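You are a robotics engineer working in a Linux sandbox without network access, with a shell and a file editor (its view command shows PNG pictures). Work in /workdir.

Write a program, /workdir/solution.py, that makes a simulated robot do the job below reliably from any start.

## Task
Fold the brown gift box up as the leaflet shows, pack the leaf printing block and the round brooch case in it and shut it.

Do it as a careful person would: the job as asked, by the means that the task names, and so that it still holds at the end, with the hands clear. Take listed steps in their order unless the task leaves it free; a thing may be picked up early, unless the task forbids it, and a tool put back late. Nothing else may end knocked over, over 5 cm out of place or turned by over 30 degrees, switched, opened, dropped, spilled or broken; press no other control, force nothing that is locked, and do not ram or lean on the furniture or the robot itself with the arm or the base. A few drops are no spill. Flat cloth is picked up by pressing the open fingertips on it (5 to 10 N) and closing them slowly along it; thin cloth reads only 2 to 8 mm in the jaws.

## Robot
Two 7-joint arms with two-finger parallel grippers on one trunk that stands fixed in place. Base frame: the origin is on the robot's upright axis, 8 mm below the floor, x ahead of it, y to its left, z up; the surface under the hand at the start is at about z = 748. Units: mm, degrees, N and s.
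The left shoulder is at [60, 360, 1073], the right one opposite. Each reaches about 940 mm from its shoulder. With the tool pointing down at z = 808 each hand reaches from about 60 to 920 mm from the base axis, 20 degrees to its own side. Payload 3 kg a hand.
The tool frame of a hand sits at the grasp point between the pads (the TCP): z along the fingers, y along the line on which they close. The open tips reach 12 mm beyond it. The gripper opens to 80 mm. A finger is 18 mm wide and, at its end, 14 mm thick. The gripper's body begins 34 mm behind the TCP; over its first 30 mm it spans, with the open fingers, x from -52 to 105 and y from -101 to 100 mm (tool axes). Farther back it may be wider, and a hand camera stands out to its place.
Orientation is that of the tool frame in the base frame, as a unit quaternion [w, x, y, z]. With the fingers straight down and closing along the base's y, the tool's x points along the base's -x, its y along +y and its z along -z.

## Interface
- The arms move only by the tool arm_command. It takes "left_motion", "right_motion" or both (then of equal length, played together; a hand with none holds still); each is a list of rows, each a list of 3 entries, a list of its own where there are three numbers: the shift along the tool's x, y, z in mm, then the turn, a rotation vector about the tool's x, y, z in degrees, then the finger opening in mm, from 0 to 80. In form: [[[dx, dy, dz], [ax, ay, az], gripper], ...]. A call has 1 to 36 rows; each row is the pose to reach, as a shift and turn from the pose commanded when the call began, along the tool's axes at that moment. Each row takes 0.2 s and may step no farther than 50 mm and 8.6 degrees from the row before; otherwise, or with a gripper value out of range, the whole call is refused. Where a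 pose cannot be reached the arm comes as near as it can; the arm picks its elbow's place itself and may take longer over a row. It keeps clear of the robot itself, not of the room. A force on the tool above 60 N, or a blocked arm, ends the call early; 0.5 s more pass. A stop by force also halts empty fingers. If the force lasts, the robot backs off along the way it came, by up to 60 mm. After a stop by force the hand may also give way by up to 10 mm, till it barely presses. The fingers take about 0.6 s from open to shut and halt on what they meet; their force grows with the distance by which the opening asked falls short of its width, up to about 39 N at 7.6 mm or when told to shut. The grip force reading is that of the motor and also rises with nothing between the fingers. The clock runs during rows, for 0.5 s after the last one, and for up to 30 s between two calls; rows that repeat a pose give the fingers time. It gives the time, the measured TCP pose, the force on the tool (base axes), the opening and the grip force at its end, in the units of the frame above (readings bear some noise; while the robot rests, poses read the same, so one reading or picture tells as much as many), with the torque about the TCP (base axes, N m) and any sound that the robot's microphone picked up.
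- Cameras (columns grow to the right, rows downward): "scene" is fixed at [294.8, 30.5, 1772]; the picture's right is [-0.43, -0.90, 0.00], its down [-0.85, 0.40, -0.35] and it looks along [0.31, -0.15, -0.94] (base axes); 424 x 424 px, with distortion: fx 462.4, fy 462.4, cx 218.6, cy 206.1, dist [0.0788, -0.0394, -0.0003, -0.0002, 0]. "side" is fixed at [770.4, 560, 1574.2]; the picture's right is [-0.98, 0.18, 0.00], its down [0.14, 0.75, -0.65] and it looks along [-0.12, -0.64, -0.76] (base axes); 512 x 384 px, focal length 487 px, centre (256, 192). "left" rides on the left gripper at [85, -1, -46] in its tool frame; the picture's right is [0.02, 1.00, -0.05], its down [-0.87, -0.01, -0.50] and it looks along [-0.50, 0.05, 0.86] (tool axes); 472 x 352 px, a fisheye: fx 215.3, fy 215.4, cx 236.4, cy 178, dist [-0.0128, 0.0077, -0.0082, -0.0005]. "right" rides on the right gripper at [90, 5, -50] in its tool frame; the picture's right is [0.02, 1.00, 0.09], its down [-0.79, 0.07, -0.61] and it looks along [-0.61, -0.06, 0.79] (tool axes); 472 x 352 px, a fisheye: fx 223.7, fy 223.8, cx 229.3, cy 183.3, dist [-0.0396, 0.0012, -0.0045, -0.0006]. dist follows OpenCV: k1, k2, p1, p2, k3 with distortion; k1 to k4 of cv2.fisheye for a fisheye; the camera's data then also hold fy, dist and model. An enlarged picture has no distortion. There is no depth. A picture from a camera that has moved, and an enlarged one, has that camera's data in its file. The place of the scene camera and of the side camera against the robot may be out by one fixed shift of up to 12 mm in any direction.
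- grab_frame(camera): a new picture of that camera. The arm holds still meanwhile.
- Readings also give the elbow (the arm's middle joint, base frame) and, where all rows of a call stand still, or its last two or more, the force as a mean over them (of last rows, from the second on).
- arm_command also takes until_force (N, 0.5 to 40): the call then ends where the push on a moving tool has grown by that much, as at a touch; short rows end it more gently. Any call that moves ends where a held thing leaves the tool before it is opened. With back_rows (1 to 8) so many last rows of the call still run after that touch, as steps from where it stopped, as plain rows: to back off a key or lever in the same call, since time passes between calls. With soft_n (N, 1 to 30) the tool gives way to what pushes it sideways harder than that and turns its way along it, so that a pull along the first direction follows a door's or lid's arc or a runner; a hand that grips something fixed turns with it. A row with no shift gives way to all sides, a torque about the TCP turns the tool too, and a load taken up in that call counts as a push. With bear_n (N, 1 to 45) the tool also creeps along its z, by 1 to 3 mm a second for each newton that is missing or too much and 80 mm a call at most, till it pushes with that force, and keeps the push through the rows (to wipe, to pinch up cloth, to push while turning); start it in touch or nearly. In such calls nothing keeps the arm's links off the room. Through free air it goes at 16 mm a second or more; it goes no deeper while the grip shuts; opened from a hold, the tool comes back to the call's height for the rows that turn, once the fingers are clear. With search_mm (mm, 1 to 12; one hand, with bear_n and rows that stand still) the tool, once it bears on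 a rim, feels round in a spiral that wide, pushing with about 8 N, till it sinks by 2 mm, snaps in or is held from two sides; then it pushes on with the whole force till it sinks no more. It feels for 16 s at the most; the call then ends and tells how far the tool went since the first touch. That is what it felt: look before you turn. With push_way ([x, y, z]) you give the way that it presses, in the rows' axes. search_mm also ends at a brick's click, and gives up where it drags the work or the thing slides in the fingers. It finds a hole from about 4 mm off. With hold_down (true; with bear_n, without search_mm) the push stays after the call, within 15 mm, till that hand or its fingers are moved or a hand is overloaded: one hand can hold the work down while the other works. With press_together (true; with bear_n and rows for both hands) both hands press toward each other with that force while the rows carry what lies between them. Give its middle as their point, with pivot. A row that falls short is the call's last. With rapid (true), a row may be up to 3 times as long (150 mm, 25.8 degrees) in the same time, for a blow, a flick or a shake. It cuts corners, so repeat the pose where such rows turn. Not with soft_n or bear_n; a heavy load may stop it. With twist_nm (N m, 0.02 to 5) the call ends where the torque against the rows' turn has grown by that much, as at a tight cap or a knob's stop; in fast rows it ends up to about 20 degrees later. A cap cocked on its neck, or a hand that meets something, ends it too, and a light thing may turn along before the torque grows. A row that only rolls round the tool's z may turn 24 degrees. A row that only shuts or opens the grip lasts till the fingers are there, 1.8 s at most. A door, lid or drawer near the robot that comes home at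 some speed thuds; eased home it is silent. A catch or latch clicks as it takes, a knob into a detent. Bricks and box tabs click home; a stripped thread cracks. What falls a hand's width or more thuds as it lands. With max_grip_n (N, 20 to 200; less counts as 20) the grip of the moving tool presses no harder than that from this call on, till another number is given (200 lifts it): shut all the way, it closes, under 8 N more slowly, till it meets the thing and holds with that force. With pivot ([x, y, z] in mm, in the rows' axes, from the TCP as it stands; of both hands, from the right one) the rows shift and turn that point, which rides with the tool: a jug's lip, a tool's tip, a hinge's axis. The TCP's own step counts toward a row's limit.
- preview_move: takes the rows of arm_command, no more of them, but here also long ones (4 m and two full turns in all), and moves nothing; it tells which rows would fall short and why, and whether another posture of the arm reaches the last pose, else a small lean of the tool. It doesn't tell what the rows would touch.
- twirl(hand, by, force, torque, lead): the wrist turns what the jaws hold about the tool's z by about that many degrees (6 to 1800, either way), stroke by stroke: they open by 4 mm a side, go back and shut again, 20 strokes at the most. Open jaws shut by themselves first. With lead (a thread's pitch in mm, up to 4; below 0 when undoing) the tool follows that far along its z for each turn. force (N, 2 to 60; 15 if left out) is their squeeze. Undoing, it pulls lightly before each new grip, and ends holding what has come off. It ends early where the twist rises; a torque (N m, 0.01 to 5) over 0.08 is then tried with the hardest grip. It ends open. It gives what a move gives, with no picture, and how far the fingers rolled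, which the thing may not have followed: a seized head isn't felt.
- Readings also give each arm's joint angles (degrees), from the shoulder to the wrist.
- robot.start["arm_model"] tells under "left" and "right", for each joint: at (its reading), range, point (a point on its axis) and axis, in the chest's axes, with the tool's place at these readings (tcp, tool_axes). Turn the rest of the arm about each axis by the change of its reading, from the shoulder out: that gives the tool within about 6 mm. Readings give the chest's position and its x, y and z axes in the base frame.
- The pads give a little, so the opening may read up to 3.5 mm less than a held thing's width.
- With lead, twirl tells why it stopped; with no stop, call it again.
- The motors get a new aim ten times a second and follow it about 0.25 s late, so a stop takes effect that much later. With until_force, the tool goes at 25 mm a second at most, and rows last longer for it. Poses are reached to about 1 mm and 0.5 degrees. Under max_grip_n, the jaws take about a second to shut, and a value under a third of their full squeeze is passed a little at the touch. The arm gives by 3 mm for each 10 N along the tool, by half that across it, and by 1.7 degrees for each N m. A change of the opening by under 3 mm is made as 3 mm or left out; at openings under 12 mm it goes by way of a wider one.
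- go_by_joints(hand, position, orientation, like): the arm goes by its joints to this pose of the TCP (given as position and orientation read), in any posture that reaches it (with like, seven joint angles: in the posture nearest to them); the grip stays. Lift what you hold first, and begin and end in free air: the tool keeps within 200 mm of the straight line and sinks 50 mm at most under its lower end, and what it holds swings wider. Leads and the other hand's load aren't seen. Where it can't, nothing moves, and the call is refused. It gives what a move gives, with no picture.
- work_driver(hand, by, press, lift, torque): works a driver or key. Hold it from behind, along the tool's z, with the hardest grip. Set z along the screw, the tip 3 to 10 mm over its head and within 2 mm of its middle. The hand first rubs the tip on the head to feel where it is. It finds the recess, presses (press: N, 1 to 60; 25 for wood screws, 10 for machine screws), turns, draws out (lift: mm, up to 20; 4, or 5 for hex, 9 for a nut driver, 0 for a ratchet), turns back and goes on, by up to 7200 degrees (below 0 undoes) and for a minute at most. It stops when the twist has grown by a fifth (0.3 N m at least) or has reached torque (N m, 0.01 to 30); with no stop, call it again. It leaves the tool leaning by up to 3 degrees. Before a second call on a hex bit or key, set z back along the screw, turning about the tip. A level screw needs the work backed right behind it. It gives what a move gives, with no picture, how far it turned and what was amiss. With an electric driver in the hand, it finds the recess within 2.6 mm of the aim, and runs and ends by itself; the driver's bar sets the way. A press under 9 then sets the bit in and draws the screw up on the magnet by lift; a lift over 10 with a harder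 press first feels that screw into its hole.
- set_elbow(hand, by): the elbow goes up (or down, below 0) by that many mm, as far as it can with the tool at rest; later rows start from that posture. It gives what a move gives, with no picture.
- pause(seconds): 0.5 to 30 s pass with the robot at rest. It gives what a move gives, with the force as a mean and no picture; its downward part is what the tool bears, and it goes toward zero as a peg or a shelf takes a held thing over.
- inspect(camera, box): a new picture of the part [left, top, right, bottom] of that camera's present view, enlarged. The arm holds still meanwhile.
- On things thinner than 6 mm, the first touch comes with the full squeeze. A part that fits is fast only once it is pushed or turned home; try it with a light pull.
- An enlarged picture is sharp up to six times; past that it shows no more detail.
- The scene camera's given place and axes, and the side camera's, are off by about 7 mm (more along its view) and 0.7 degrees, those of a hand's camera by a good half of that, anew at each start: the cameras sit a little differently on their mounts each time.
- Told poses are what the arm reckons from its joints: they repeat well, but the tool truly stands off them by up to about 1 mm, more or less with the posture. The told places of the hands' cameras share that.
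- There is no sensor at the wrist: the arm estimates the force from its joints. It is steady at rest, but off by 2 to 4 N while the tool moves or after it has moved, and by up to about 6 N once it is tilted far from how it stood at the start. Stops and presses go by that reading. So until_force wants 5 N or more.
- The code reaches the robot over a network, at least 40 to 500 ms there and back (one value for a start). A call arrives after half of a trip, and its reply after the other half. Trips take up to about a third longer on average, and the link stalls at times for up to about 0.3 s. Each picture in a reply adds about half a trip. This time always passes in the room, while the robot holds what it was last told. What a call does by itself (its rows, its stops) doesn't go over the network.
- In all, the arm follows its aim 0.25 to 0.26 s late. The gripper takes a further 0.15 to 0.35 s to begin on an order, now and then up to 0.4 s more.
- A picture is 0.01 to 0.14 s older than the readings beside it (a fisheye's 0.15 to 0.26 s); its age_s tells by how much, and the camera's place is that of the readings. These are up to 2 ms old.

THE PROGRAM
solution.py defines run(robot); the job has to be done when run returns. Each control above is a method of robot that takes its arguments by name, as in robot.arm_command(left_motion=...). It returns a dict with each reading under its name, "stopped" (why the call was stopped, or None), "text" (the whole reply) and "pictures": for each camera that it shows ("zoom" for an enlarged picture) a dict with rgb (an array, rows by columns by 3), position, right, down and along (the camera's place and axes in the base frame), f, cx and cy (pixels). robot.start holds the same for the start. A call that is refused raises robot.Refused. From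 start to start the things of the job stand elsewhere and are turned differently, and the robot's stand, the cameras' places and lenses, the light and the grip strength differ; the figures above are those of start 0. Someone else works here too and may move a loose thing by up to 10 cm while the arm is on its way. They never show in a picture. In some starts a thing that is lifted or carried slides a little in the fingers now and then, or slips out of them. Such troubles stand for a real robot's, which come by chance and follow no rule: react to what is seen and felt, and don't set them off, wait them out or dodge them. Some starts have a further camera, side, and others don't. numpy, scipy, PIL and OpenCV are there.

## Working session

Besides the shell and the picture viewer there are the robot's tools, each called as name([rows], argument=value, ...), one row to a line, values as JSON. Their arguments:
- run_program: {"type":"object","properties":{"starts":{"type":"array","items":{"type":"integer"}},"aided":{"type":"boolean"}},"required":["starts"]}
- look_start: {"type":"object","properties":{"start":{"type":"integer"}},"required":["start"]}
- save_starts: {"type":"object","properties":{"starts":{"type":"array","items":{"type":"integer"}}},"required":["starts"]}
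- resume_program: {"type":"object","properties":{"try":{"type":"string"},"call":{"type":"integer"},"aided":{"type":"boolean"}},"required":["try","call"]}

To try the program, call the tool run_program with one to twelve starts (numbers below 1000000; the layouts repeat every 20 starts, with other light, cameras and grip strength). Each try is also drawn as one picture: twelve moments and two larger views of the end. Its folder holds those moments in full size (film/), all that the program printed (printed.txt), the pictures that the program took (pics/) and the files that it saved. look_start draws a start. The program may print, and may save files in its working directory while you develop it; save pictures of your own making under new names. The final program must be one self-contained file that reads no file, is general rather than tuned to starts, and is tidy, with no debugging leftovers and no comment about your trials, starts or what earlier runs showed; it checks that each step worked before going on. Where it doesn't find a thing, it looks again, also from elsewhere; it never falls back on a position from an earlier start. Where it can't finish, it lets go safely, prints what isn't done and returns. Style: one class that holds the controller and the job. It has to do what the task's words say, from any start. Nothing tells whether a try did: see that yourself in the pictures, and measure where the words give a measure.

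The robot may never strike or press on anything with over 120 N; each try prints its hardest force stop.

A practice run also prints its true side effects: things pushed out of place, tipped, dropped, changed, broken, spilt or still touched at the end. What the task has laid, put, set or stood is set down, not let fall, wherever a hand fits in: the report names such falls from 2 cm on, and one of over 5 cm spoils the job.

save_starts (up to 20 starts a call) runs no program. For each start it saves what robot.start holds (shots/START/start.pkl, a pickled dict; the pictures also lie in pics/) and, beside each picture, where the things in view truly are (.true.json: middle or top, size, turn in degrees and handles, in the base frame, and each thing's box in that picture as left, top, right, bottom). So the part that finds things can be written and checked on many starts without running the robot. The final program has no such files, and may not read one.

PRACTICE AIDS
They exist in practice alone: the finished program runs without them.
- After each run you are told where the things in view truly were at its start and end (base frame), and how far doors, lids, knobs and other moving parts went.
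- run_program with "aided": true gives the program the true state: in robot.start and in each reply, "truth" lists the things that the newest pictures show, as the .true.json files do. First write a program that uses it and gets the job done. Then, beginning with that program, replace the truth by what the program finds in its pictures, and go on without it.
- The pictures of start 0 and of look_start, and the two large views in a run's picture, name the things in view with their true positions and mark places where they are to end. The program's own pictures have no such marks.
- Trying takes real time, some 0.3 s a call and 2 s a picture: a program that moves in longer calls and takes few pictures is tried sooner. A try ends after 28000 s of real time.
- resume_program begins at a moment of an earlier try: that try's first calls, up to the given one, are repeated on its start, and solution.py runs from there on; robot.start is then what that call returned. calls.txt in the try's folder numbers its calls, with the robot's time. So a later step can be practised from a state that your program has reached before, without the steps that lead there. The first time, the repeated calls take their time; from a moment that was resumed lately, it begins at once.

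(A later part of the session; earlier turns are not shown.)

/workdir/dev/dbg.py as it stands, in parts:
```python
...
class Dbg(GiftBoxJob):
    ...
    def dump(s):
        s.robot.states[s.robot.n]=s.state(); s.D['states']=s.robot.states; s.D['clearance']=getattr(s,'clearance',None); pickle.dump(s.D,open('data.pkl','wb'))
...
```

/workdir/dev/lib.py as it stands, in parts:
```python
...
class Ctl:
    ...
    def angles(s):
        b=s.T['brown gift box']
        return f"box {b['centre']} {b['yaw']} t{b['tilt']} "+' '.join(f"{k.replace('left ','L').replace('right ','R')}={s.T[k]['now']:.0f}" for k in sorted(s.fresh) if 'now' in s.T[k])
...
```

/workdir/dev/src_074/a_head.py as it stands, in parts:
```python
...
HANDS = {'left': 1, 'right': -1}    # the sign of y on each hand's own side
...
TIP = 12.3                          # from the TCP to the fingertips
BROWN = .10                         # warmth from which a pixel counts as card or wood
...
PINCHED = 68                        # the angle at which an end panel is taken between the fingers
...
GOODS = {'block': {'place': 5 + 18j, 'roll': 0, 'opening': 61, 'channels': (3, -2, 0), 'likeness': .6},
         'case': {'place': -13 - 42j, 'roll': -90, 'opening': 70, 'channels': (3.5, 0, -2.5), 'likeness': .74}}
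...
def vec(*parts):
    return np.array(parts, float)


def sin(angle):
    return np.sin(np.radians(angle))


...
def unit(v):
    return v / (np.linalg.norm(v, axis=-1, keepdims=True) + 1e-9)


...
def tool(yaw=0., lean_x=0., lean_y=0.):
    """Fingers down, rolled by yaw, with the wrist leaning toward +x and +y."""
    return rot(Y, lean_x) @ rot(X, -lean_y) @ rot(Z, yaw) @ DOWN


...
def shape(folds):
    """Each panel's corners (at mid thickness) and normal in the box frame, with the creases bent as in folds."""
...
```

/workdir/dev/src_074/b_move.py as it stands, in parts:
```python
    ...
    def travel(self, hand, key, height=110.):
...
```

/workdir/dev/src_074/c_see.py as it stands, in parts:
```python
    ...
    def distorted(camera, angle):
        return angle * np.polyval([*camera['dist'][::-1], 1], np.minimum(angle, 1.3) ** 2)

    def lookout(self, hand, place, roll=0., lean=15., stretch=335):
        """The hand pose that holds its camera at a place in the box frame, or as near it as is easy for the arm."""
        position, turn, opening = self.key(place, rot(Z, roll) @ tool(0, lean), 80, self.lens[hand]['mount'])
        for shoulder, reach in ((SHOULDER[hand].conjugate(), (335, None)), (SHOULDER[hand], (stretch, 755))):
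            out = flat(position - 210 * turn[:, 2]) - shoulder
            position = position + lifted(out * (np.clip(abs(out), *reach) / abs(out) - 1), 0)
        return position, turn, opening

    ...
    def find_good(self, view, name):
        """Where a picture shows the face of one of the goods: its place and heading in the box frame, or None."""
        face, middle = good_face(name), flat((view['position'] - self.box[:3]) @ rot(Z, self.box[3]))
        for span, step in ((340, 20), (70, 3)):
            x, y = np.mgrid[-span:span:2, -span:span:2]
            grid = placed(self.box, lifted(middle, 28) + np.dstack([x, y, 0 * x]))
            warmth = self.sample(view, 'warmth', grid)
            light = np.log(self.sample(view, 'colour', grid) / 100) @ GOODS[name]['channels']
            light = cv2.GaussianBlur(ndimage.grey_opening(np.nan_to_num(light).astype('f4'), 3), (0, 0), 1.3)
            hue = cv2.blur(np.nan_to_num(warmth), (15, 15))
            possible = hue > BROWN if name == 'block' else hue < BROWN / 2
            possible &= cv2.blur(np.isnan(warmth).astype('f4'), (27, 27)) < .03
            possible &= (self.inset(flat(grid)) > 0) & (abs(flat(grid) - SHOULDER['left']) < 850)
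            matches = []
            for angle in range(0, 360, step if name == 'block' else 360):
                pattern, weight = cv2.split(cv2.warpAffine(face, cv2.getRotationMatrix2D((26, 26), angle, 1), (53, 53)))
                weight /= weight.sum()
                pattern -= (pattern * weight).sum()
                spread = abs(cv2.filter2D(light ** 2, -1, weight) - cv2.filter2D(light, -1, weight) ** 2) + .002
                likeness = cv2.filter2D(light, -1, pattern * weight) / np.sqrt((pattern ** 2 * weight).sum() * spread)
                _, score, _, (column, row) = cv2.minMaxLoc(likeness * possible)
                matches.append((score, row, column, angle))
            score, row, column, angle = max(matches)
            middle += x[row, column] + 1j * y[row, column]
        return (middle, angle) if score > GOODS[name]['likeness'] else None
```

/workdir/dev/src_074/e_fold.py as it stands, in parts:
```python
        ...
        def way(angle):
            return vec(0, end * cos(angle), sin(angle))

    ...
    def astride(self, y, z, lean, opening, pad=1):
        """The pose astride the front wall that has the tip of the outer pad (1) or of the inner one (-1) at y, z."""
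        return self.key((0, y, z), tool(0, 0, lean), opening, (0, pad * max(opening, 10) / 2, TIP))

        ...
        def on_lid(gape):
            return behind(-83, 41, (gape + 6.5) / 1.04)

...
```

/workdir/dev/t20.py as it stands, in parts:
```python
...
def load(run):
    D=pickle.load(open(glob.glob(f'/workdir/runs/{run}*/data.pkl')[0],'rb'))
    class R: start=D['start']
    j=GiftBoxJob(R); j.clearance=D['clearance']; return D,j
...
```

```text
truly, at the end (base frame, mm): brown gift box middle [519.0, -30.0, 746.0], turned -178.0 degrees; leaf printing block middle [523.0, -12.0, 757.0], turned -176.0 degrees; brown gift box inside top [519.0, -31.0, 748.0], turned -178.0 degrees; round brooch case middle [507.0, -75.0, 756.0], turned -74.0 degrees; goods board middle [572.0, 255.0, 751.0], turned 30.0 degrees; brown gift box wall top middle [515.0, 49.0, 795.0], turned to 91.0 degrees (shut 90.0, open 0.0); brown gift box left front ear middle [563.0, 51.0, 771.0], turned to 89.6 degrees (shut 90.0, open 0.0); brown gift box front wall middle [515.0, 52.0, 771.0], turned to 89.4 degrees (shut 90.0, open 0.0); brown gift box inner wall middle [516.0, 45.0, 771.0], turned to 88.2 degrees (shut 90.0, open 0.0); brown gift box lid flap middle [516.0, 40.0, 775.0], turned to 86.9 degrees (shut 90.0, open 0.0); brown gift box left back ear middle [571.0, -106.0, 771.0], turned to 89.4 degrees (shut 90.0, open 0.0); brown gift box back wall middle [522.0, -112.0, 771.0], turned to 87.4 degrees (shut 90.0, open 0.0); brown gift box right front ear middle [468.0, 47.0, 771.0], turned to 89.6 degrees (shut 90.0, open 0.0); brown gift box right back ear middle [473.0, -110.0, 771.0], turned to 89.4 degrees (shut 90.0, open 0.0); brown gift box lid middle [519.0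, -37.0, 795.0], turned to 92.8 degrees (shut 90.0, open 0.0); brown gift box left lid wing middle [591.0, -31.0, 776.0], turned to 89.8 degrees (shut 90.0, open 0.0)
truly, parts that move: brown gift box right side turns from 90 (shut) to 0 (open) degrees: -0 at the start, -0 to 146 on the way, 89.6 at the end; brown gift box right back ear turns from 90 (shut) to 0 (open) degrees: 0 at the start, -23 to 149.6 on the way, 89.4 at the end; brown gift box back wall turns from 90 (shut) to 0 (open) degrees: -0 at the start, -0.6 to 90.5 on the way, 87.4 at the end; brown gift box right front ear turns from 90 (shut) to 0 (open) degrees: -0 at the start, -22.6 to 149.5 on the way, 89.6 at the end; brown gift box right lid wing turns from 90 (shut) to 0 (open) degrees: 0 at the start, 0 to 153.1 on the way, 91.2 at the end; brown gift box front wall turns from 90 (shut) to 0 (open) degrees: -0 at the start, -0.9 to 90.6 on the way, 89.4 at the end; brown gift box lid turns from 90 (shut) to 0 (open) degrees: 0 at the start, 0 to 92.8 on the way, 92.8 at the end; brown gift box left side turns from 90 (shut) to 0 (open) degrees: -0 at the start, -0 to 143.5 on the way, 89.6 at the end
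The box is folded, packed and shut.

start 1016: the program ran to its end; ended at 1163 s after 487 calls; force stops 0; side effects: none; picture: runs/075_start1016/film.png
truly, at the start (base frame, mm): brown gift box middle [397.0, -202.0, 751.0], turned 162.0 degrees; leaf printing block middle [442.0, 141.0, 770.0], turned 85.0 degrees; brown gift box inside top [396.0, -203.0, 752.0], turned 162.0 degrees; round brooch case middle [353.0, 83.0, 770.0], turned 94.0 degrees; goods board middle [400.0, 112.0, 756.0], turned -51.0 degrees; brown gift box left back ear middle [460.0, -334.0, 751.0], turned to 0.0 degrees (shut 90.0, open 0.0); gift box leaflet middle [710.0, -253.0, 882.0], turned -89.0 degrees; brown gift box left side middle [493.0, -233.0, 751.0], turned to -0.0 degrees (shut 90.0, open 0.0); brown gift box back wall middle [364.0, -303.0, 751.0], turned to -0.0 degrees (shut 90.0, open 0.0); brown gift box left lid wing middle [418.0, -430.0, 751.0], turned to 0.0 degrees (shut 90.0, open 0.0); brown gift box lid middle [332.0, -399.0, 751.0], turned to 0.0 degrees (shut 90.0, open 0.0); brown gift box inner wall middle [447.0, -48.0, 751.0], turned to 0.0 degrees (shut 90.0, open 0.0); brown gift box left front ear middle [526.0, -131.0, 751.0], turned to -0.0 degrees (shut 90.0, open 0.0); brown gift box wall top middle [438.0, -74.0, 751.0], turned to -0.0 degrees (shut 90.0, open 0.0); brown gift box front wall middle [430.0, -101.0, 751.0], turned to -0.0 degrees (shut 90.0, open 0.0); brown gift box right back ear middle [268.0, -271.0, 751.0], turned to 0.0 degrees (shut 90.0, open 0.0)
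truly, at the end (base frame, mm): brown gift box middle [417.0, -223.0, 751.0], turned -175.0 degrees; leaf printing block middle [419.0, -205.0, 761.0], turned -175.0 degrees; brown gift box inside top [417.0, -225.0, 752.0], turned -175.0 degrees; round brooch case middle [408.0, -269.0, 761.0], turned 84.0 degrees; goods board middle [400.0, 112.0, 756.0], turned -51.0 degrees; brown gift box wall top middle [410.0, -145.0, 800.0], turned to 88.5 degrees (shut 90.0, open 0.0); brown gift box left front ear middle [458.0, -141.0, 776.0], turned to 89.6 degrees (shut 90.0, open 0.0); brown gift box front wall middle [410.0, -142.0, 775.0], turned to 89.4 degrees (shut 90.0, open 0.0); brown gift box lid flap middle [411.0, -154.0, 779.0], turned to 87.0 degrees (shut 90.0, open 0.0); brown gift box inner wall middle [411.0, -149.0, 776.0], turned to 90.7 degrees (shut 90.0, open 0.0); brown gift box right front ear middle [363.0, -149.0, 776.0], turned to 89.6 degrees (shut 90.0, open 0.0); brown gift box left lid wing middle [489.0, -221.0, 781.0], turned to 90.9 degrees (shut 90.0, open 0.0); brown gift box lid middle [418.0, -231.0, 800.0], turned to 92.7 degrees (shut 90.0, open 0.0); brown gift box left side middle [493.0, -217.0, 775.0], turned to 89.3 degrees (shut 90.0, open 0.0); brown gift box left back ear middle [473.0, -298.0, 776.0], turned to 89.4 degrees (shut 90.0, open 0.0); brown gift box back wall middle [424.0, -306.0, 775.0], turned to 87.4 degrees (shut 90.0, open 0.0)
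truly, parts that move: brown gift box left back ear turns from 90 (shut) to 0 (open) degrees: 0 at the start, -23.3 to 151.2 on the way, 89.4 at the end; brown gift box left side turns from 90 (shut) to 0 (open) degrees: -0 at the start, -0 to 146.2 on the way, 89.3 at the end; brown gift box back wall turns from 90 (shut) to 0 (open) degrees: -0 at the start, -0.6 to 90.5 on the way, 87.4 at the end; brown gift box left lid wing turns from 90 (shut) to 0 (open) degrees: 0 at the start, 0 to 152 on the way, 90.9 at the end; brown gift box lid turns from 90 (shut) to 0 (open) degrees: 0 at the start, 0 to 92.7 on the way, 92.7 at the end; brown gift box inner wall turns from 90 (shut) to 0 (open) degrees: 0 at the start, 0 to 111.6 on the way, 90.7 at the end; brown gift box left front ear turns from 90 (shut) to 0 (open) degrees: -0 at the start, -22.9 to 146.7 on the way, 89.6 at the end; brown gift box wall top turns from 90 (shut) to 0 (open) degrees: -0 at the start, -0.3 to 91.2 on the way, 88.5 at the end
The box is folded, packed and shut.

start 1017: the program ran to its end; ended at 1053 s after 438 calls; force stops 0; side effects: none; picture: runs/075_start1017/film.png
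truly, at the start (base frame, mm): brown gift box middle [448.0, -99.0, 750.0], turned -145.0 degrees; leaf printing block middle [433.0, 239.0, 770.0], turned 104.0 degrees; brown gift box inside top [449.0, -101.0, 751.0], turned -145.0 degrees; round brooch case middle [467.0, 132.0, 769.0], turned 147.0 degrees; brown gift box back wall middle [509.0, -186.0, 750.0], turned to -0.0 degrees (shut 90.0, open 0.0); brown gift box right back ear middle [426.0, -244.0, 750.0], turned to 0.0 degrees (shut 90.0, open 0.0); brown gift box right side middle [365.0, -157.0, 750.0], turned to -0.0 degrees (shut 90.0, open 0.0); brown gift box lid middle [567.0, -269.0, 750.0], turned to 0.0 degrees (shut 90.0, open 0.0); goods board middle [435.0, 192.0, 755.0], turned 21.0 degrees; brown gift box left back ear middle [592.0, -128.0, 750.0], turned to 0.0 degrees (shut 90.0, open 0.0); brown gift box right lid wing middle [494.0, -324.0, 750.0], turned to 0.0 degrees (shut 90.0, open 0.0); brown gift box left side middle [531.0, -41.0, 750.0], turned to -0.0 degrees (shut 90.0, open 0.0); brown gift box left lid wing middle [643.0, -220.0, 750.0], turned to 0.0 degrees (shut 90.0, open 0.0); brown gift box front wall middle [388.0, -12.0, 750.0], turned to -0.0 degrees (shut 90.0, open 0.0); brown gift box right front ear middle [304.0, -69.0, 750.0], turned to -0.0 degrees (shut 90.0, open 0.0); brown gift box lid flap middle [622.0, -348.0, 750.0], turned to 0.0 degrees (shut 90.0, open 0.0)
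truly, at the end (base frame, mm): brown gift box middle [522.0, -75.0, 750.0], turned -177.0 degrees; leaf printing block middle [525.0, -55.0, 760.0], turned -178.0 degrees; brown gift box inside top [522.0, -77.0, 751.0], turned -177.0 degrees; round brooch case middle [510.0, -118.0, 760.0], turned 137.0 degrees; goods board middle [435.0, 192.0, 755.0], turned 21.0 degrees; brown gift box wall top middle [518.0, 4.0, 799.0], turned to 90.2 degrees (shut 90.0, open 0.0); brown gift box left front ear middle [566.0, 6.0, 775.0], turned to 89.6 degrees (shut 90.0, open 0.0); brown gift box front wall middle [518.0, 7.0, 774.0], turned to 89.4 degrees (shut 90.0, open 0.0); brown gift box lid flap middle [519.0, -5.0, 780.0], turned to 87.3 degrees (shut 90.0, open 0.0); brown gift box inner wall middle [518.0, 0.0, 775.0], turned to 89.0 degrees (shut 90.0, open 0.0); brown gift box left back ear middle [575.0, -151.0, 774.0], turned to 89.4 degrees (shut 90.0, open 0.0); brown gift box back wall middle [526.0, -157.0, 774.0], turned to 87.4 degrees (shut 90.0, open 0.0); brown gift box right front ear middle [471.0, 1.0, 775.0], turned to 89.6 degrees (shut 90.0, open 0.0); brown gift box right back ear middle [477.0, -156.0, 774.0], turned to 89.4 degrees (shut 90.0, open 0.0); gift box leaflet middle [797.0, 9.0, 881.0], turned -64.0 degrees; brown gift box lid middle [522.0, -82.0, 799.0], turned to 92.3 degrees (shut 90.0, open 0.0)
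truly, parts that move: brown gift box back wall turns from 90 (shut) to 0 (open) degrees: -0 at the start, -0.5 to 90.5 on the way, 87.4 at the end; brown gift box right back ear turns from 90 (shut) to 0 (open) degrees: 0 at the start, -25.4 to 149.4 on the way, 89.4 at the end; brown gift box right side turns from 90 (shut) to 0 (open) degrees: -0 at the start, -0 to 146.8 on the way, 89.5 at the end; brown gift box lid turns from 90 (shut) to 0 (open) degrees: 0 at the start, -1.4 to 92.3 on the way, 92.3 at the end; brown gift box left back ear turns from 90 (shut) to 0 (open) degrees: 0 at the start, -23.4 to 148.5 on the way, 89.4 at the end; brown gift box right lid wing turns from 90 (shut) to 0 (open) degrees: 0 at the start, 0 to 153.1 on the way, 91.3 at the end; brown gift box left side turns from 90 (shut) to 0 (open) degrees: -0 at the start, -0 to 146.1 on the way, 89.5 at the end; brown gift box left lid wing turns from 90 (shut) to 0 (open) degrees: 0 at the start, 0 to 152.1 on the way, 90.7 at the end
The box is folded, packed and shut.

start 1018: the program ran to its end; ended at 1028 s after 417 calls; force stops 0; side effects: none; picture: runs/075_start1018/film.png
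truly, at the start (base frame, mm): brown gift box middle [593.0, -155.0, 733.0], turned -178.0 degrees; leaf printing block middle [713.0, 195.0, 751.0], turned 73.0 degrees; brown gift box inside top [593.0, -157.0, 734.0], turned -178.0 degrees; round brooch case middle [773.0, 166.0, 752.0], turned -158.0 degrees; brown gift box back wall middle [596.0, -262.0, 733.0], turned to -0.0 degrees (shut 90.0, open 0.0); brown gift box right back ear middle [495.0, -264.0, 733.0], turned to 0.0 degrees (shut 90.0, open 0.0); brown gift box lid middle [599.0, -363.0, 733.0], turned to 0.0 degrees (shut 90.0, open 0.0); brown gift box right lid wing middle [508.0, -368.0, 733.0], turned to 0.0 degrees (shut 90.0, open 0.0); brown gift box left back ear middle [697.0, -258.0, 733.0], turned to 0.0 degrees (shut 90.0, open 0.0); brown gift box right side middle [491.0, -158.0, 733.0], turned to -0.0 degrees (shut 90.0, open 0.0); brown gift box left lid wing middle [689.0, -363.0, 733.0], turned to 0.0 degrees (shut 90.0, open 0.0); brown gift box left side middle [694.0, -153.0, 733.0], turned to -0.0 degrees (shut 90.0, open 0.0); brown gift box lid flap middle [601.0, -459.0, 733.0], turned to 0.0 degrees (shut 90.0, open 0.0); brown gift box front wall middle [590.0, -49.0, 733.0], turned to -0.0 degrees (shut 90.0, open 0.0); brown gift box right front ear middle [489.0, -51.0, 733.0], turned to -0.0 degrees (shut 90.0, open 0.0); brown gift box wall top middle [589.0, -21.0, 733.0], turned to -0.0 degrees (shut 90.0, open 0.0)
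truly, at the end (base frame, mm): brown gift box middle [575.0, -44.0, 733.0], turned -177.0 degrees; leaf printing block middle [594.0, -25.0, 742.0], turned -176.0 degrees; brown gift box inside top [575.0, -46.0, 734.0], turned -177.0 degrees; round brooch case middle [562.0, -89.0, 743.0], turned 152.0 degrees; goods board middle [736.0, 201.0, 737.0], turned 79.0 degrees; brown gift box wall top middle [571.0, 34.0, 782.0], turned to 92.5 degrees (shut 90.0, open 0.0); brown gift box front wall middle [571.0, 38.0, 757.0], turned to 89.4 degrees (shut 90.0, open 0.0); brown gift box left front ear middle [618.0, 36.0, 757.0], turned to 89.6 degrees (shut 90.0, open 0.0); brown gift box lid flap middle [571.0, 26.0, 762.0], turned to 87.2 degrees (shut 90.0, open 0.0); brown gift box back wall middle [579.0, -127.0, 757.0], turned to 87.4 degrees (shut 90.0, open 0.0); brown gift box inner wall middle [571.0, 30.0, 757.0], turned to 86.7 degrees (shut 90.0, open 0.0); brown gift box left back ear middle [627.0, -120.0, 757.0], turned to 89.4 degrees (shut 90.0, open 0.0); brown gift box right front ear middle [524.0, 32.0, 757.0], turned to 89.6 degrees (shut 90.0, open 0.0); brown gift box right back ear middle [529.0, -125.0, 757.0], turned to 89.4 degrees (shut 90.0, open 0.0); brown gift box lid middle [575.0, -51.0, 782.0], turned to 92.4 degrees (shut 90.0, open 0.0); gift box leaflet middle [937.0, -210.0, 864.0], turned -98.0 degrees
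truly, parts that move: brown gift box back wall turns from 90 (shut) to 0 (open) degrees: -0 at the start, -0.4 to 90.5 on the way, 87.4 at the end; brown gift box right back ear turns from 90 (shut) to 0 (open) degrees: 0 at the start, -27.8 to 150.3 on the way, 89.4 at the end; brown gift box lid turns from 90 (shut) to 0 (open) degrees: 0 at the start, -1 to 92.4 on the way, 92.4 at the end; brown gift box right lid wing turns from 90 (shut) to 0 (open) degrees: 0 at the start, 0 to 153.6 on the way, 91.7 at the end; brown gift box left back ear turns from 90 (shut) to 0 (open) degrees: 0 at the start, -23 to 149.9 on the way, 89.4 at the end; brown gift box right side turns from 90 (shut) to 0 (open) degrees: -0 at the start, -0 to 148.1 on the way, 89.6 at the end; brown gift box left lid wing turns from 90 (shut) to 0 (open) degrees: 0 at the start, 0 to 151.2 on the way, 90.3 at the end; brown gift box left side turns from 90 (shut) to 0 (open) degrees: -0 at the start, -0 to 146.1 on the way, 89.6 at the end
The box is folded, packed and shut.

start 1019: the program ran to its end; ended at 1034 s after 413 calls; force stops 0; side effects: none; picture: runs/075_start1019/film.png
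truly, at the start (base frame, mm): brown gift box middle [553.0, -100.0, 751.0], turned 162.0 degrees; leaf printing block middle [479.0, 213.0, 769.0], turned 172.0 degrees; brown gift box inside top [553.0, -102.0, 753.0], turned 162.0 degrees; round brooch case middle [574.0, 249.0, 769.0], turned 168.0 degrees; goods board middle [520.0, 246.0, 755.0], turned 114.0 degrees; brown gift box left back ear middle [616.0, -232.0, 751.0], turned to 0.0 degrees (shut 90.0, open 0.0); brown gift box back wall middle [520.0, -201.0, 751.0], turned to -0.0 degrees (shut 90.0, open 0.0); brown gift box left lid wing middle [574.0, -329.0, 751.0], turned to 0.0 degrees (shut 90.0, open 0.0); brown gift box lid middle [488.0, -297.0, 751.0], turned to 0.0 degrees (shut 90.0, open 0.0); brown gift box left side middle [649.0, -132.0, 751.0], turned to -0.0 degrees (shut 90.0, open 0.0); brown gift box right back ear middle [424.0, -169.0, 751.0], turned to 0.0 degrees (shut 90.0, open 0.0); brown gift box inner wall middle [604.0, 53.0, 751.0], turned to 0.0 degrees (shut 90.0, open 0.0); brown gift box right lid wing middle [401.0, -272.0, 751.0], turned to 0.0 degrees (shut 90.0, open 0.0); brown gift box lid flap middle [458.0, -389.0, 751.0], turned to 0.0 degrees (shut 90.0, open 0.0); brown gift box wall top middle [595.0, 27.0, 751.0], turned to -0.0 degrees (shut 90.0, open 0.0); brown gift box right side middle [457.0, -69.0, 751.0], turned to -0.0 degrees (shut 90.0, open 0.0)
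truly, at the end (base frame, mm): brown gift box middle [519.0, -23.0, 751.0], turned -178.0 degrees; leaf printing block middle [521.0, -5.0, 761.0], turned -177.0 degrees; brown gift box inside top [519.0, -24.0, 753.0], turned -178.0 degrees; round brooch case middle [508.0, -67.0, 761.0], turned 158.0 degrees; goods board middle [520.0, 246.0, 755.0], turned 114.0 degrees; brown gift box wall top middle [515.0, 56.0, 800.0], turned to 88.1 degrees (shut 90.0, open 0.0); brown gift box left front ear middle [563.0, 58.0, 776.0], turned to 89.6 degrees (shut 90.0, open 0.0); brown gift box front wall middle [515.0, 59.0, 776.0], turned to 89.4 degrees (shut 90.0, open 0.0); brown gift box left back ear middle [571.0, -99.0, 776.0], turned to 89.5 degrees (shut 90.0, open 0.0); brown gift box back wall middle [522.0, -105.0, 776.0], turned to 88.2 degrees (shut 90.0, open 0.0); brown gift box lid flap middle [515.0, 48.0, 781.0], turned to 88.3 degrees (shut 90.0, open 0.0); brown gift box inner wall middle [515.0, 52.0, 776.0], turned to 91.0 degrees (shut 90.0, open 0.0); brown gift box right front ear middle [468.0, 54.0, 776.0], turned to 89.6 degrees (shut 90.0, open 0.0); brown gift box right back ear middle [473.0, -103.0, 776.0], turned to 89.5 degrees (shut 90.0, open 0.0); brown gift box lid middle [519.0, -29.0, 801.0], turned to 91.5 degrees (shut 90.0, open 0.0); brown gift box left lid wing middle [590.0, -23.0, 782.0], turned to 91.0 degrees (shut 90.0, open 0.0)
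truly, parts that move: brown gift box left back ear turns from 90 (shut) to 0 (open) degrees: 0 at the start, -24 to 150.8 on the way, 89.5 at the end; brown gift box back wall turns from 90 (shut) to 0 (open) degrees: -0 at the start, -0.5 to 90.5 on the way, 88.2 at the end; brown gift box left lid wing turns from 90 (shut) to 0 (open) degrees: 0 at the start, 0 to 152 on the way, 91 at the end; brown gift box lid turns from 90 (shut) to 0 (open) degrees: 0 at the start, -0.8 to 91.5 on the way, 91.5 at the end; brown gift box left side turns from 90 (shut) to 0 (open) degrees: -0 at the start, -0 to 146.3 on the way, 89.2 at the end; brown gift box right back ear turns from 90 (shut) to 0 (open) degrees: 0 at the start, -24.8 to 149.9 on the way, 89.5 at the end; brown gift box inner wall turns from 90 (shut) to 0 (open) degrees: 0 at the start, -1.5 to 110.2 on the way, 91 at the end; brown gift box right lid wing turns from 90 (shut) to 0 (open) degrees: 0 at the start, 0 to 153.4 on the way, 91.8 at the end
The box is folded, packed and shut.
```

View /workdir/runs/075_start1014/film.png

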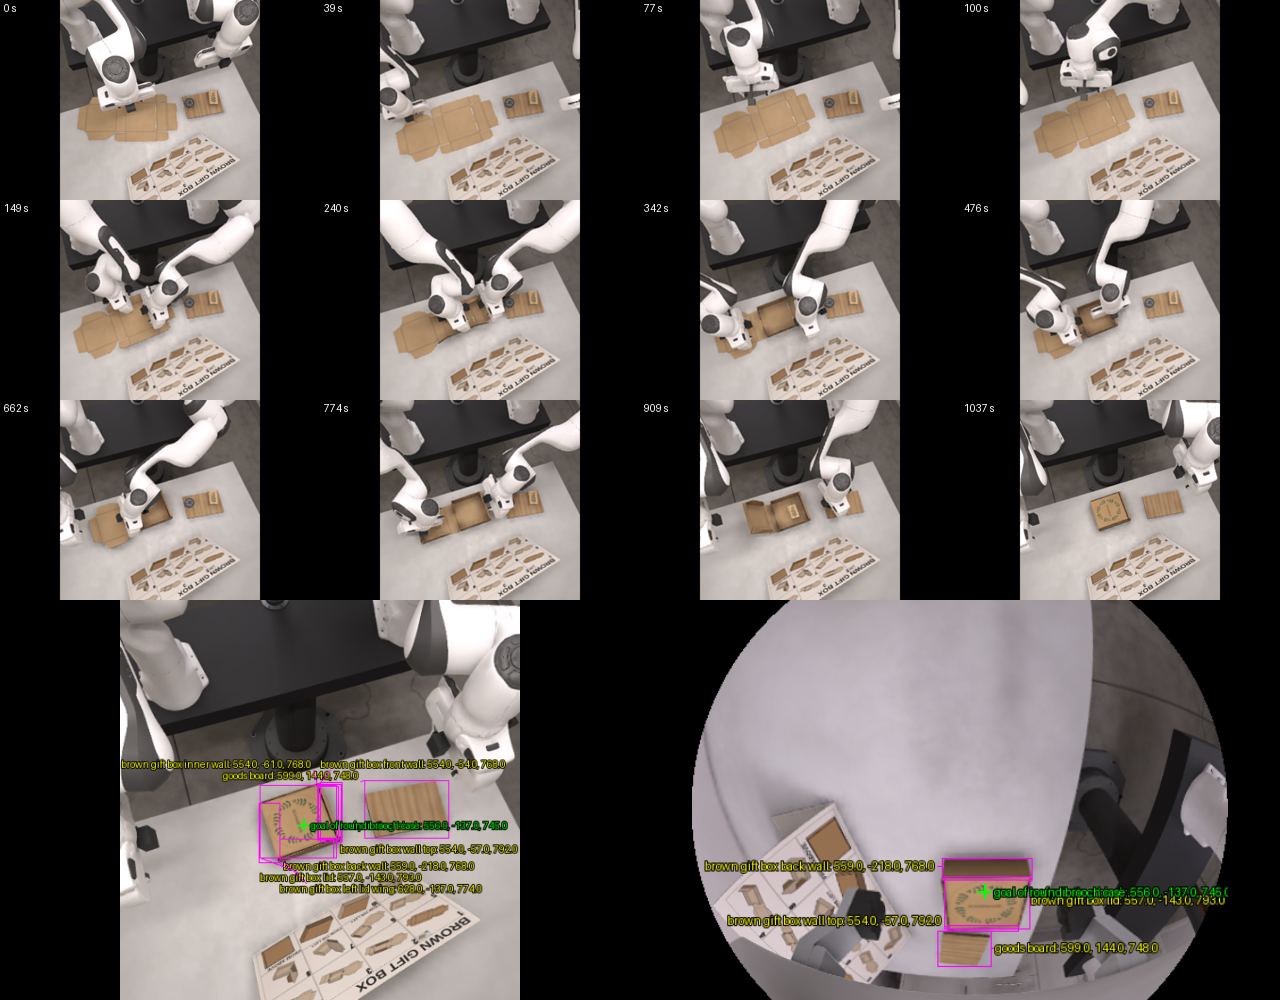

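```bash
cd /workdir; ls runs/075_start1014 runs/075_start1014/film
```

```text
runs/075_start1014:
calls.txt
film
film.png
pics
printed.txt
solution.py

runs/075_start1014/film:
00_0s.png
01_39s.png
02_77s.png
03_100s.png
04_149s.png
05_240s.png
06_342s.png
07_476s.png
08_662s.png
09_774s.png
10_909s.png
11_1037s.png
```

```bash
cd /workdir && for s in 1014 1015; do grep -n -i -B1 'limit\|stop' runs/075_start$s/calls.txt | cut -c1-220 | head -12; done; head -3 runs/075_start1014/calls.txt | cut -c1-200; ls runs/075_start1014/pics | head -14; awk 'length>120' solution.py | wc -l; ls shots | tr '\n' ' '; python3 - <<'E'
import json,glob
f=sorted(glob.glob('shots/0/pics/*scene*.true.json'))[0]
d=json.load(open(f))
items=d if isinstance(d,list) else d.get('things',d)
print([t for t in items if 'leaflet' in str(t)])
E
```

```text
1 2.8 s arm_command
2 3.9 s pause
3 4.0 s grab_frame
000_left.json
000_left.png
000_right.json
000_right.png
000_scene.json
000_scene.png
000_side.json
000_side.png
003_left.json
003_left.png
006_right.json
006_right.png
009_left.json
009_left.png
30
0 1 10 11 12 13 14 15 16 17 18 19 2 3 4 40 41 42 43 44 45 46 47 48 49 5 50 51 52 53 54 55 56 57 58 59 6 7 8 9 []
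```

```bash
cd /workdir && python3 - <<'E'
import cv2, numpy as np, glob
ims=[]
for d in sorted(glob.glob('runs/075_start*'))[:9]:
    f=sorted(glob.glob(d+'/film/*.png'))[-1]
    im=cv2.imread(f); print(im.shape, end=' ')
    im=cv2.resize(im,(int(im.shape[1]*440/im.shape[0]),440),interpolation=cv2.INTER_CUBIC)
    c=np.zeros((440,560,3),'u1'); w=min(560,im.shape[1]); o=(im.shape[1]-w)//2; c[:,:w]=im[:,o:o+w]; ims.append(c)
cv2.imwrite('/tmp/ends_075.png',np.vstack([np.hstack(ims[i:i+3]) for i in (0,3,6)]))
E
awk 'length>120{print FILENAME":"FNR": "$0}' dev/src/*.py
```

```text
(400, 640, 3) (400, 640, 3) (400, 640, 3) (400, 640, 3) (400, 640, 3) (400, 640, 3) (400, 640, 3) (400, 640, 3) (400, 640, 3) dev/src/a_head.py:164:     edges += [(s * x + 1j * y, -s, opening) for s in (1, -1) for x, y, opening in ((125, -55, 80), (125, 55, 80), (113.2, -221, 40))]
dev/src/b_move.py:174:             near = vec(-HANDS[hand] * np.angle(out, True), (abs(out) - 500) / 5.5, 0, 130, 0, 50, HANDS[hand] * roll - 45)
dev/src/b_move.py:178:         self.take(self.robot.go_by_joints(hand=hand, position=position.tolist(), like=least_squares(misses, near).x.tolist(),
dev/src/b_move.py:186:         """Bring the elbow, which drifts as the hand moves about, to an angle. Swung out, the forearms clear each other."""
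dev/src/c_see.py:39:             centre = np.array([picture['right'], picture['down'], picture['along']]) @ (position + turn @ part - picture['position'])
dev/src/c_see.py:46:         return dict(picture, hand=hand, colour=np.where(clear[..., None], rgb, np.nan), warmth=np.where(clear, warmth, np.nan))
dev/src/c_see.py:58:         pixels = unit(way[..., :2]) * self.distorted(view, angle)[..., None] * (view['f'], view['fy']) + (view['cx'], view['cy'])
dev/src/c_see.py:126:             outer &= covered[tuple(np.clip(np.round(shadows_at + distance * normals + 700), 0, 1399).astype(int).T)] == 0
dev/src/c_see.py:138:         found = seen & (at >= np.maximum(before, after)) & (inside - outside > .06) & (inside > BROWN) & (outside < BROWN)
dev/src/c_see.py:158:             return np.array([np.c_[[c[1] - c[0], c[2] - c[0], normal, c[0]], (0, 0, 0, 1)] for c, normal in shape(folds).values()])
dev/src/d_plan.py:9:             cv2.fillConvexPoly(blank, np.round((placed(self.box, corners) - grid[0, 0])[:, 1::-1] / cell).astype('i4'), 1)
dev/src/d_plan.py:17:             rise += np.where(apart & (beyond > table - .4) & (beyond > before + .1) & (step > 0), np.minimum(step, .4), 0)
dev/src/d_plan.py:51:         zone = np.concatenate([np.linspace(a, b, int(abs(a - b) / 35) + 1, endpoint=False) for a, b in zip(outline, outline[1:])])
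dev/src/d_plan.py:94:                      + 30 * lack(np.minimum(stretch - 235, 775 - stretch)) + 12 * (lack(self.inset(at(fingers)) + 10) > 0)
dev/src/d_plan.py:103:             _, distinct = np.unique(np.c_[place.real // 25, place.imag // 25, yaw // 8][order], axis=0, return_index=True)
dev/src/d_plan.py:186:                 self.box = vec(*placed(self.box, (shifts[-1].real, shifts[-1].imag, 0)), self.box[3] + np.angle(turns[-1], True))
dev/src/d_plan.py:196:                 self.travel(hand, self.lookout(hand, vec(0, 20 * own - 50, height) - back * rot(Z, roll) @ X, roll, lean))
dev/src/e_fold.py:26:         """Pin the tray down by its front wall. A hand that leant any farther would squeeze the tray out from under it."""
dev/src/e_fold.py:43:             return pad((width - push) * cos(angle) + .9 * sin(angle), 1.5 + (width - push) * sin(angle) - .9 * cos(angle) + dz)
dev/src/e_fold.py:200:         self.move(hand, [self.astride(*k, 20, 42) for k in ((178, 64), (149, 77), (124, 76), (104.5, 64), (93.5, 46.5))], 5, 3)
dev/src/e_fold.py:203:         """Bring the wall upright and stroke the inner wall down over the ears; back off if that takes more than limit N."""
dev/src/e_fold.py:212:         """Pinch the walls against the ears while the fingertips go from one height to another; tells whether they close up."""
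dev/src/e_fold.py:230:         """Press on the wall's top with the palm till both tabs click home; a pinch brings tabs that miss over their slots."""
dev/src/e_fold.py:260:         """The pose of the hand that pinches the flap, with back wall, lid and flap rising from the table at these angles."""
dev/src/e_fold.py:270:         way_up = [self.by_flap(wall, wall, PINCHED + wall * (1 - PINCHED / 90)) for wall in (1.5, 2.5, 4, *np.linspace(6, 90, 24))]
dev/src/e_fold.py:273:         self.move('left', [self.key(vec(0, -81.5, 0) + rot(X, angle) @ vec(0, 166, 52), tool(-90, 0, 25), 80, (1, 0, TIP))
dev/src/e_fold.py:324:         self.move('right', [behind(*k) for k in ((-325, 16, 20), (-261, 17, 37), (-186, 29, 54), (-122, 36, 58))] + [on_lid(54)], 8, 4)
dev/src/f_pack.py:19:         """How to take one of the goods: (the fingers' room beside the other one and the tray's walls, the hand's roll)."""
dev/src/f_pack.py:52:         """Carry what the hand holds, low except over the tray, and lower it till it stands. Tells whether it is still held."""
dev/src/f_pack.py:87:             loose = [name for name in GOODS if not clear_of_the_lid(name) or name not in set_down and grips[name][0] > 0]
```

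View /tmp/ends_075.png

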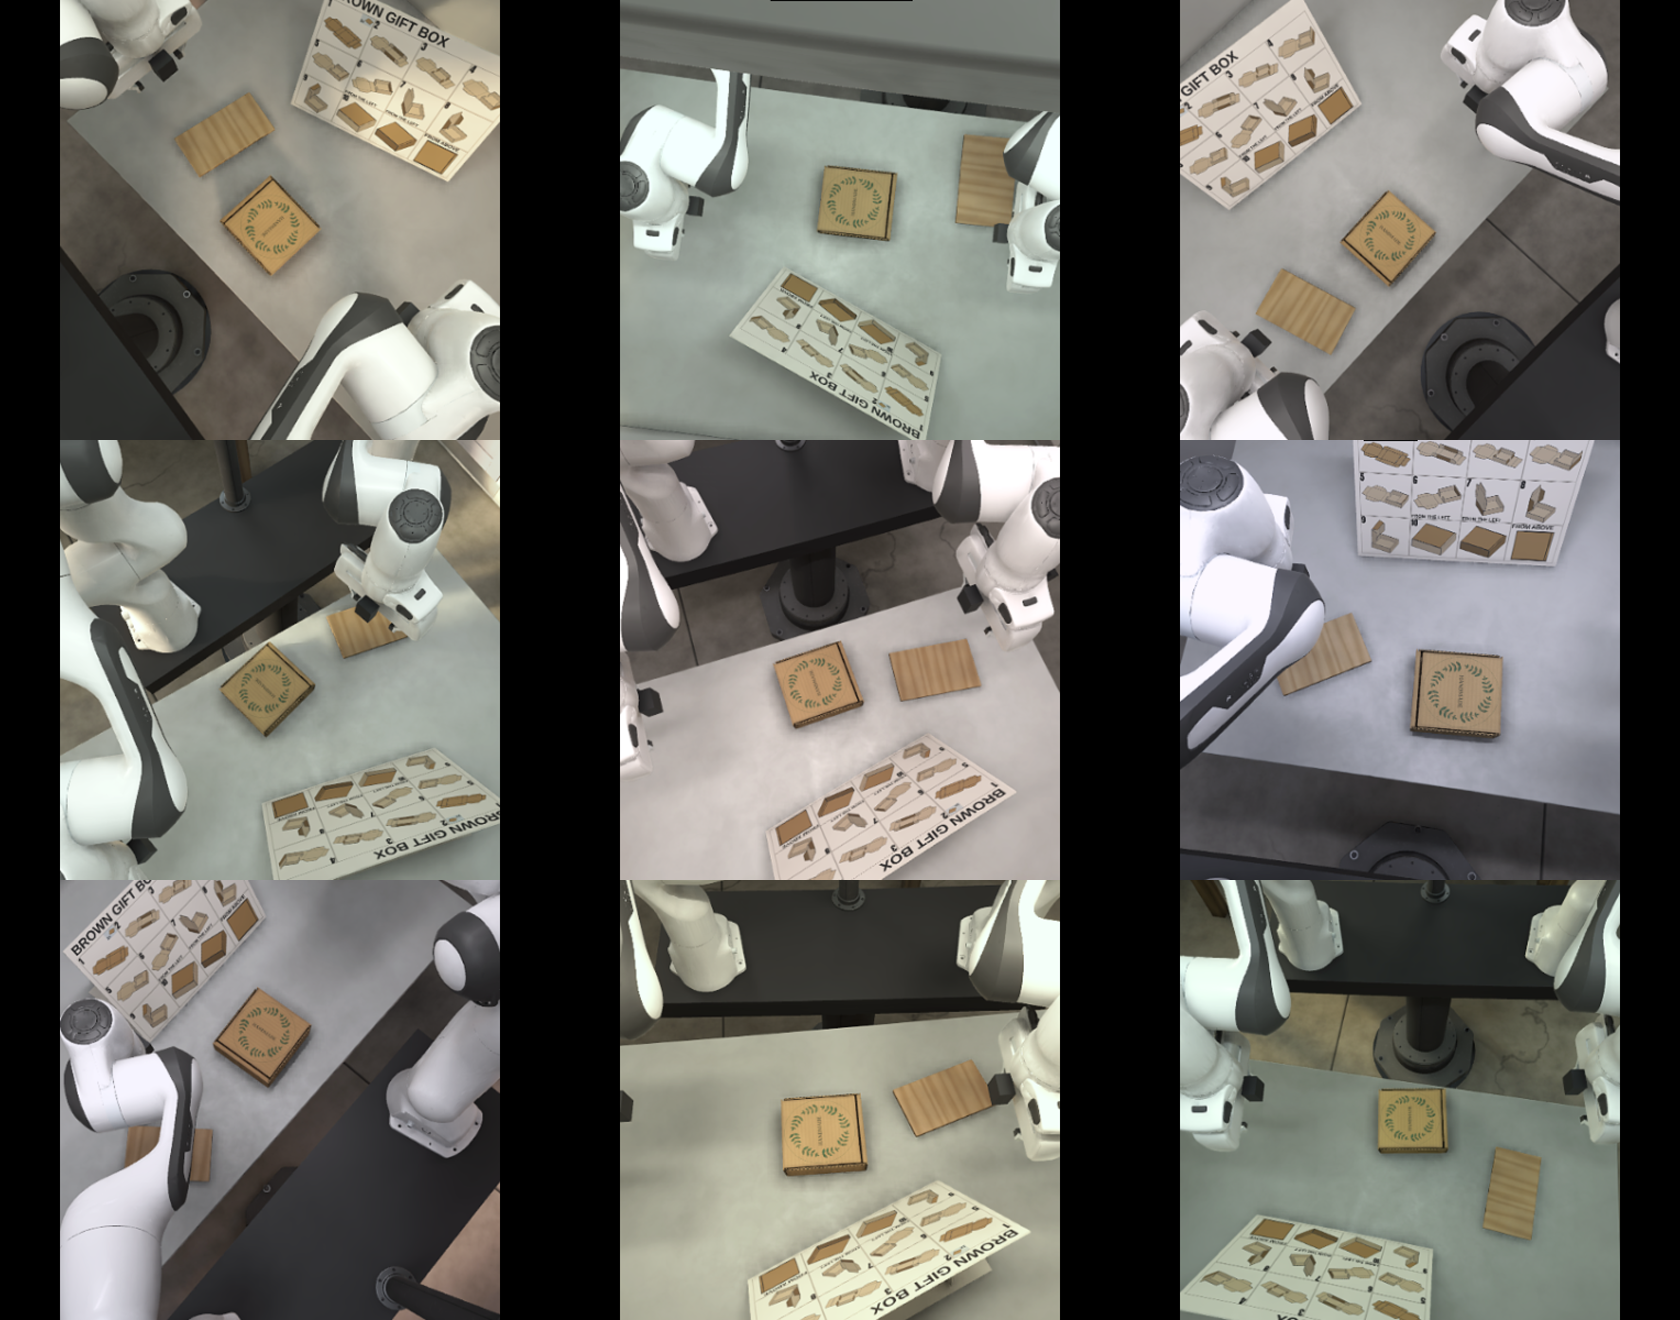

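```bash
cd /workdir && cp solution.py dev/solution_075.py && python3 - <<'E'
import glob
def sub(f,*pairs):
    f='dev/src/'+f; s=open(f).read()
    for a,b in zip(pairs[::2],pairs[1::2]):
        assert s.count(a)==1,(f,a,s.count(a))
        s=s.replace(a,b)
    open(f,'w').write(s)
def nl(n): return '\n'+' '*n
sub('a_head.py',"for s in (1, -1) for x, y, opening in","for s in (1, -1)"+nl(14)+"for x, y, opening in")
sub('b_move.py',"(abs(out) - 500) / 5.5, 0, 130, 0, 50, HANDS","(abs(out) - 500) / 5.5, 0, 130, 0, 50,"+nl(23)+"HANDS",
 "position=position.tolist(), like=","position=position.tolist(),"+nl(42)+"like=",
 "Bring the elbow, which drifts as the hand moves about, to an angle. Swung out, the forearms clear each other.",
 "Bring the elbow, which drifts as the hand moves, to an angle. Swung out, the forearms clear each other.")
sub('c_see.py',"centre = np.array([picture['right'], picture['down'], picture['along']]) @ (position + turn @ part - picture['position'])",
 "centre = (np.array([picture['right'], picture['down'], picture['along']])"+nl(22)+"@ (position + turn @ part - picture['position']))",
 "rgb, np.nan), warmth=np.where","rgb, np.nan),"+nl(20)+"warmth=np.where",
 "pixels = unit(way[..., :2]) * self.distorted(view, angle)[..., None] * (view['f'], view['fy']) + (view['cx'], view['cy'])",
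 "pixels = (unit(way[..., :2]) * self.distorted(view, angle)[..., None] * (view['f'], view['fy'])"+nl(18)+"+ (view['cx'], view['cy']))",
 "outer &= covered[tuple(np.clip(np.round(shadows_at + distance * normals + 700), 0, 1399).astype(int).T)] == 0",
 "outer &= covered[tuple("+nl(16)+"np.clip(np.round(shadows_at + distance * normals + 700), 0, 1399).astype(int).T)] == 0",
 "found = seen & (at >= np.maximum(before, after)) & (inside - outside > .06) & (inside > BROWN) & (outside < BROWN)",
 "found = (seen & (at >= np.maximum(before, after))"+nl(17)+"& (inside - outside > .06) & (inside > BROWN) & (outside < BROWN))",
 "(0, 0, 0, 1)] for c, normal","(0, 0, 0, 1)]"+nl(29)+"for c, normal")
sub('d_plan.py',"cv2.fillConvexPoly(blank, np.round((placed","cv2.fillConvexPoly("+nl(16)+"blank, np.round((placed",
 "& (step > 0), np.minimum","& (step > 0),"+nl(29)+"np.minimum",
 "endpoint=False) for a, b in zip(outline","endpoint=False)"+nl(31)+"for a, b in zip(outline",
 "775 - stretch)) + 12 *","775 - stretch))"+nl(21)+"+ 12 *",
 "yaw // 8][order], axis=0","yaw // 8][order],"+nl(36)+"axis=0",
 "shifts[-1].imag, 0)), self.box[3]","shifts[-1].imag, 0)),"+nl(31)+"self.box[3]",
 "self.travel(hand, self.lookout(hand, vec(0, 20 * own - 50","self.travel(hand, self.lookout("+nl(20)+"hand, vec(0, 20 * own - 50")
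sub('e_fold.py',"Pin the tray down by its front wall. A hand that leant any farther would squeeze the tray out from under it.",
 "Pin the tray down by its front wall. Leaning any farther, the hand would squeeze the tray away.",
 "+ .9 * sin(angle), 1.5 + (width","+ .9 * sin(angle),"+nl(23)+"1.5 + (width",
 "self.astride(*k, 20, 42) for k in ((178, 64)","self.astride(*k, 20, 42)"+nl(25)+"for k in ((178, 64)",
 "Bring the wall upright and stroke the inner wall down over the ears; back off if that takes more than limit N.",
 "Bring the wall upright and stroke the inner wall down over the ears; back off at more than limit N.",
 "Pinch the walls against the ears while the fingertips go from one height to another; tells whether they close up.",
 "Pinch the walls against the ears, going from one height to another; tells whether they close up.",
 "Press on the wall's top with the palm till both tabs click home; a pinch brings tabs that miss over their slots.",
 "Press on the wall's top with the palm till both tabs click; a pinch brings stray tabs over their slots.",
 "The pose of the hand that pinches the flap, with back wall, lid and flap rising from the table at these angles.",
 "The pose of the hand that pinches the flap, with back wall, lid and flap rising at these angles.",
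 "(1 - PINCHED / 90)) for wall in (1.5","(1 - PINCHED / 90))"+nl(18)+"for wall in (1.5",
 "vec(0, 166, 52), tool(-90, 0, 25), 80, (1, 0, TIP))"+nl(27)+"for angle","vec(0, 166, 52),"+nl(36)+"tool(-90, 0, 25), 80, (1, 0, TIP)) for angle",
 "(-122, 36, 58))] + [on_lid(54)]","(-122, 36, 58))]"+nl(18)+"+ [on_lid(54)]")
sub('f_pack.py',"How to take one of the goods: (the fingers' room beside the other one and the tray's walls, the hand's roll).",
 "How to take one of the goods: (the fingers' room beside the other one and the walls, the hand's roll).",
 "Carry what the hand holds, low except over the tray, and lower it till it stands. Tells whether it is still held.",
 "Carry what the hand holds, low except over the tray, and set it down. Tells whether it is still held.",
 "loose = [name for name in GOODS if not","loose = [name for name in GOODS"+nl(21)+"if not")
E
cat dev/src/*.py > solution.py; awk 'length>120' solution.py | wc -l; python3 - <<'E'
import ast
def d(f):
    t=ast.parse(open(f).read())
    for n in ast.walk(t):
        if isinstance(n,(ast.FunctionDef,ast.Module,ast.ClassDef)) and ast.get_docstring(n): n.body=n.body[1:]
    return ast.dump(t)
print('same code:', d('/workdir/solution.py')==d('/workdir/dev/solution_075.py'))
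E
python3 -m pyflakes solution.py 2>&1 | head; grep -n 'truth\|open(\|imwrite\|pickle' solution.py
```

```text
0
same code: True
python3.13: No module named pyflakes
```

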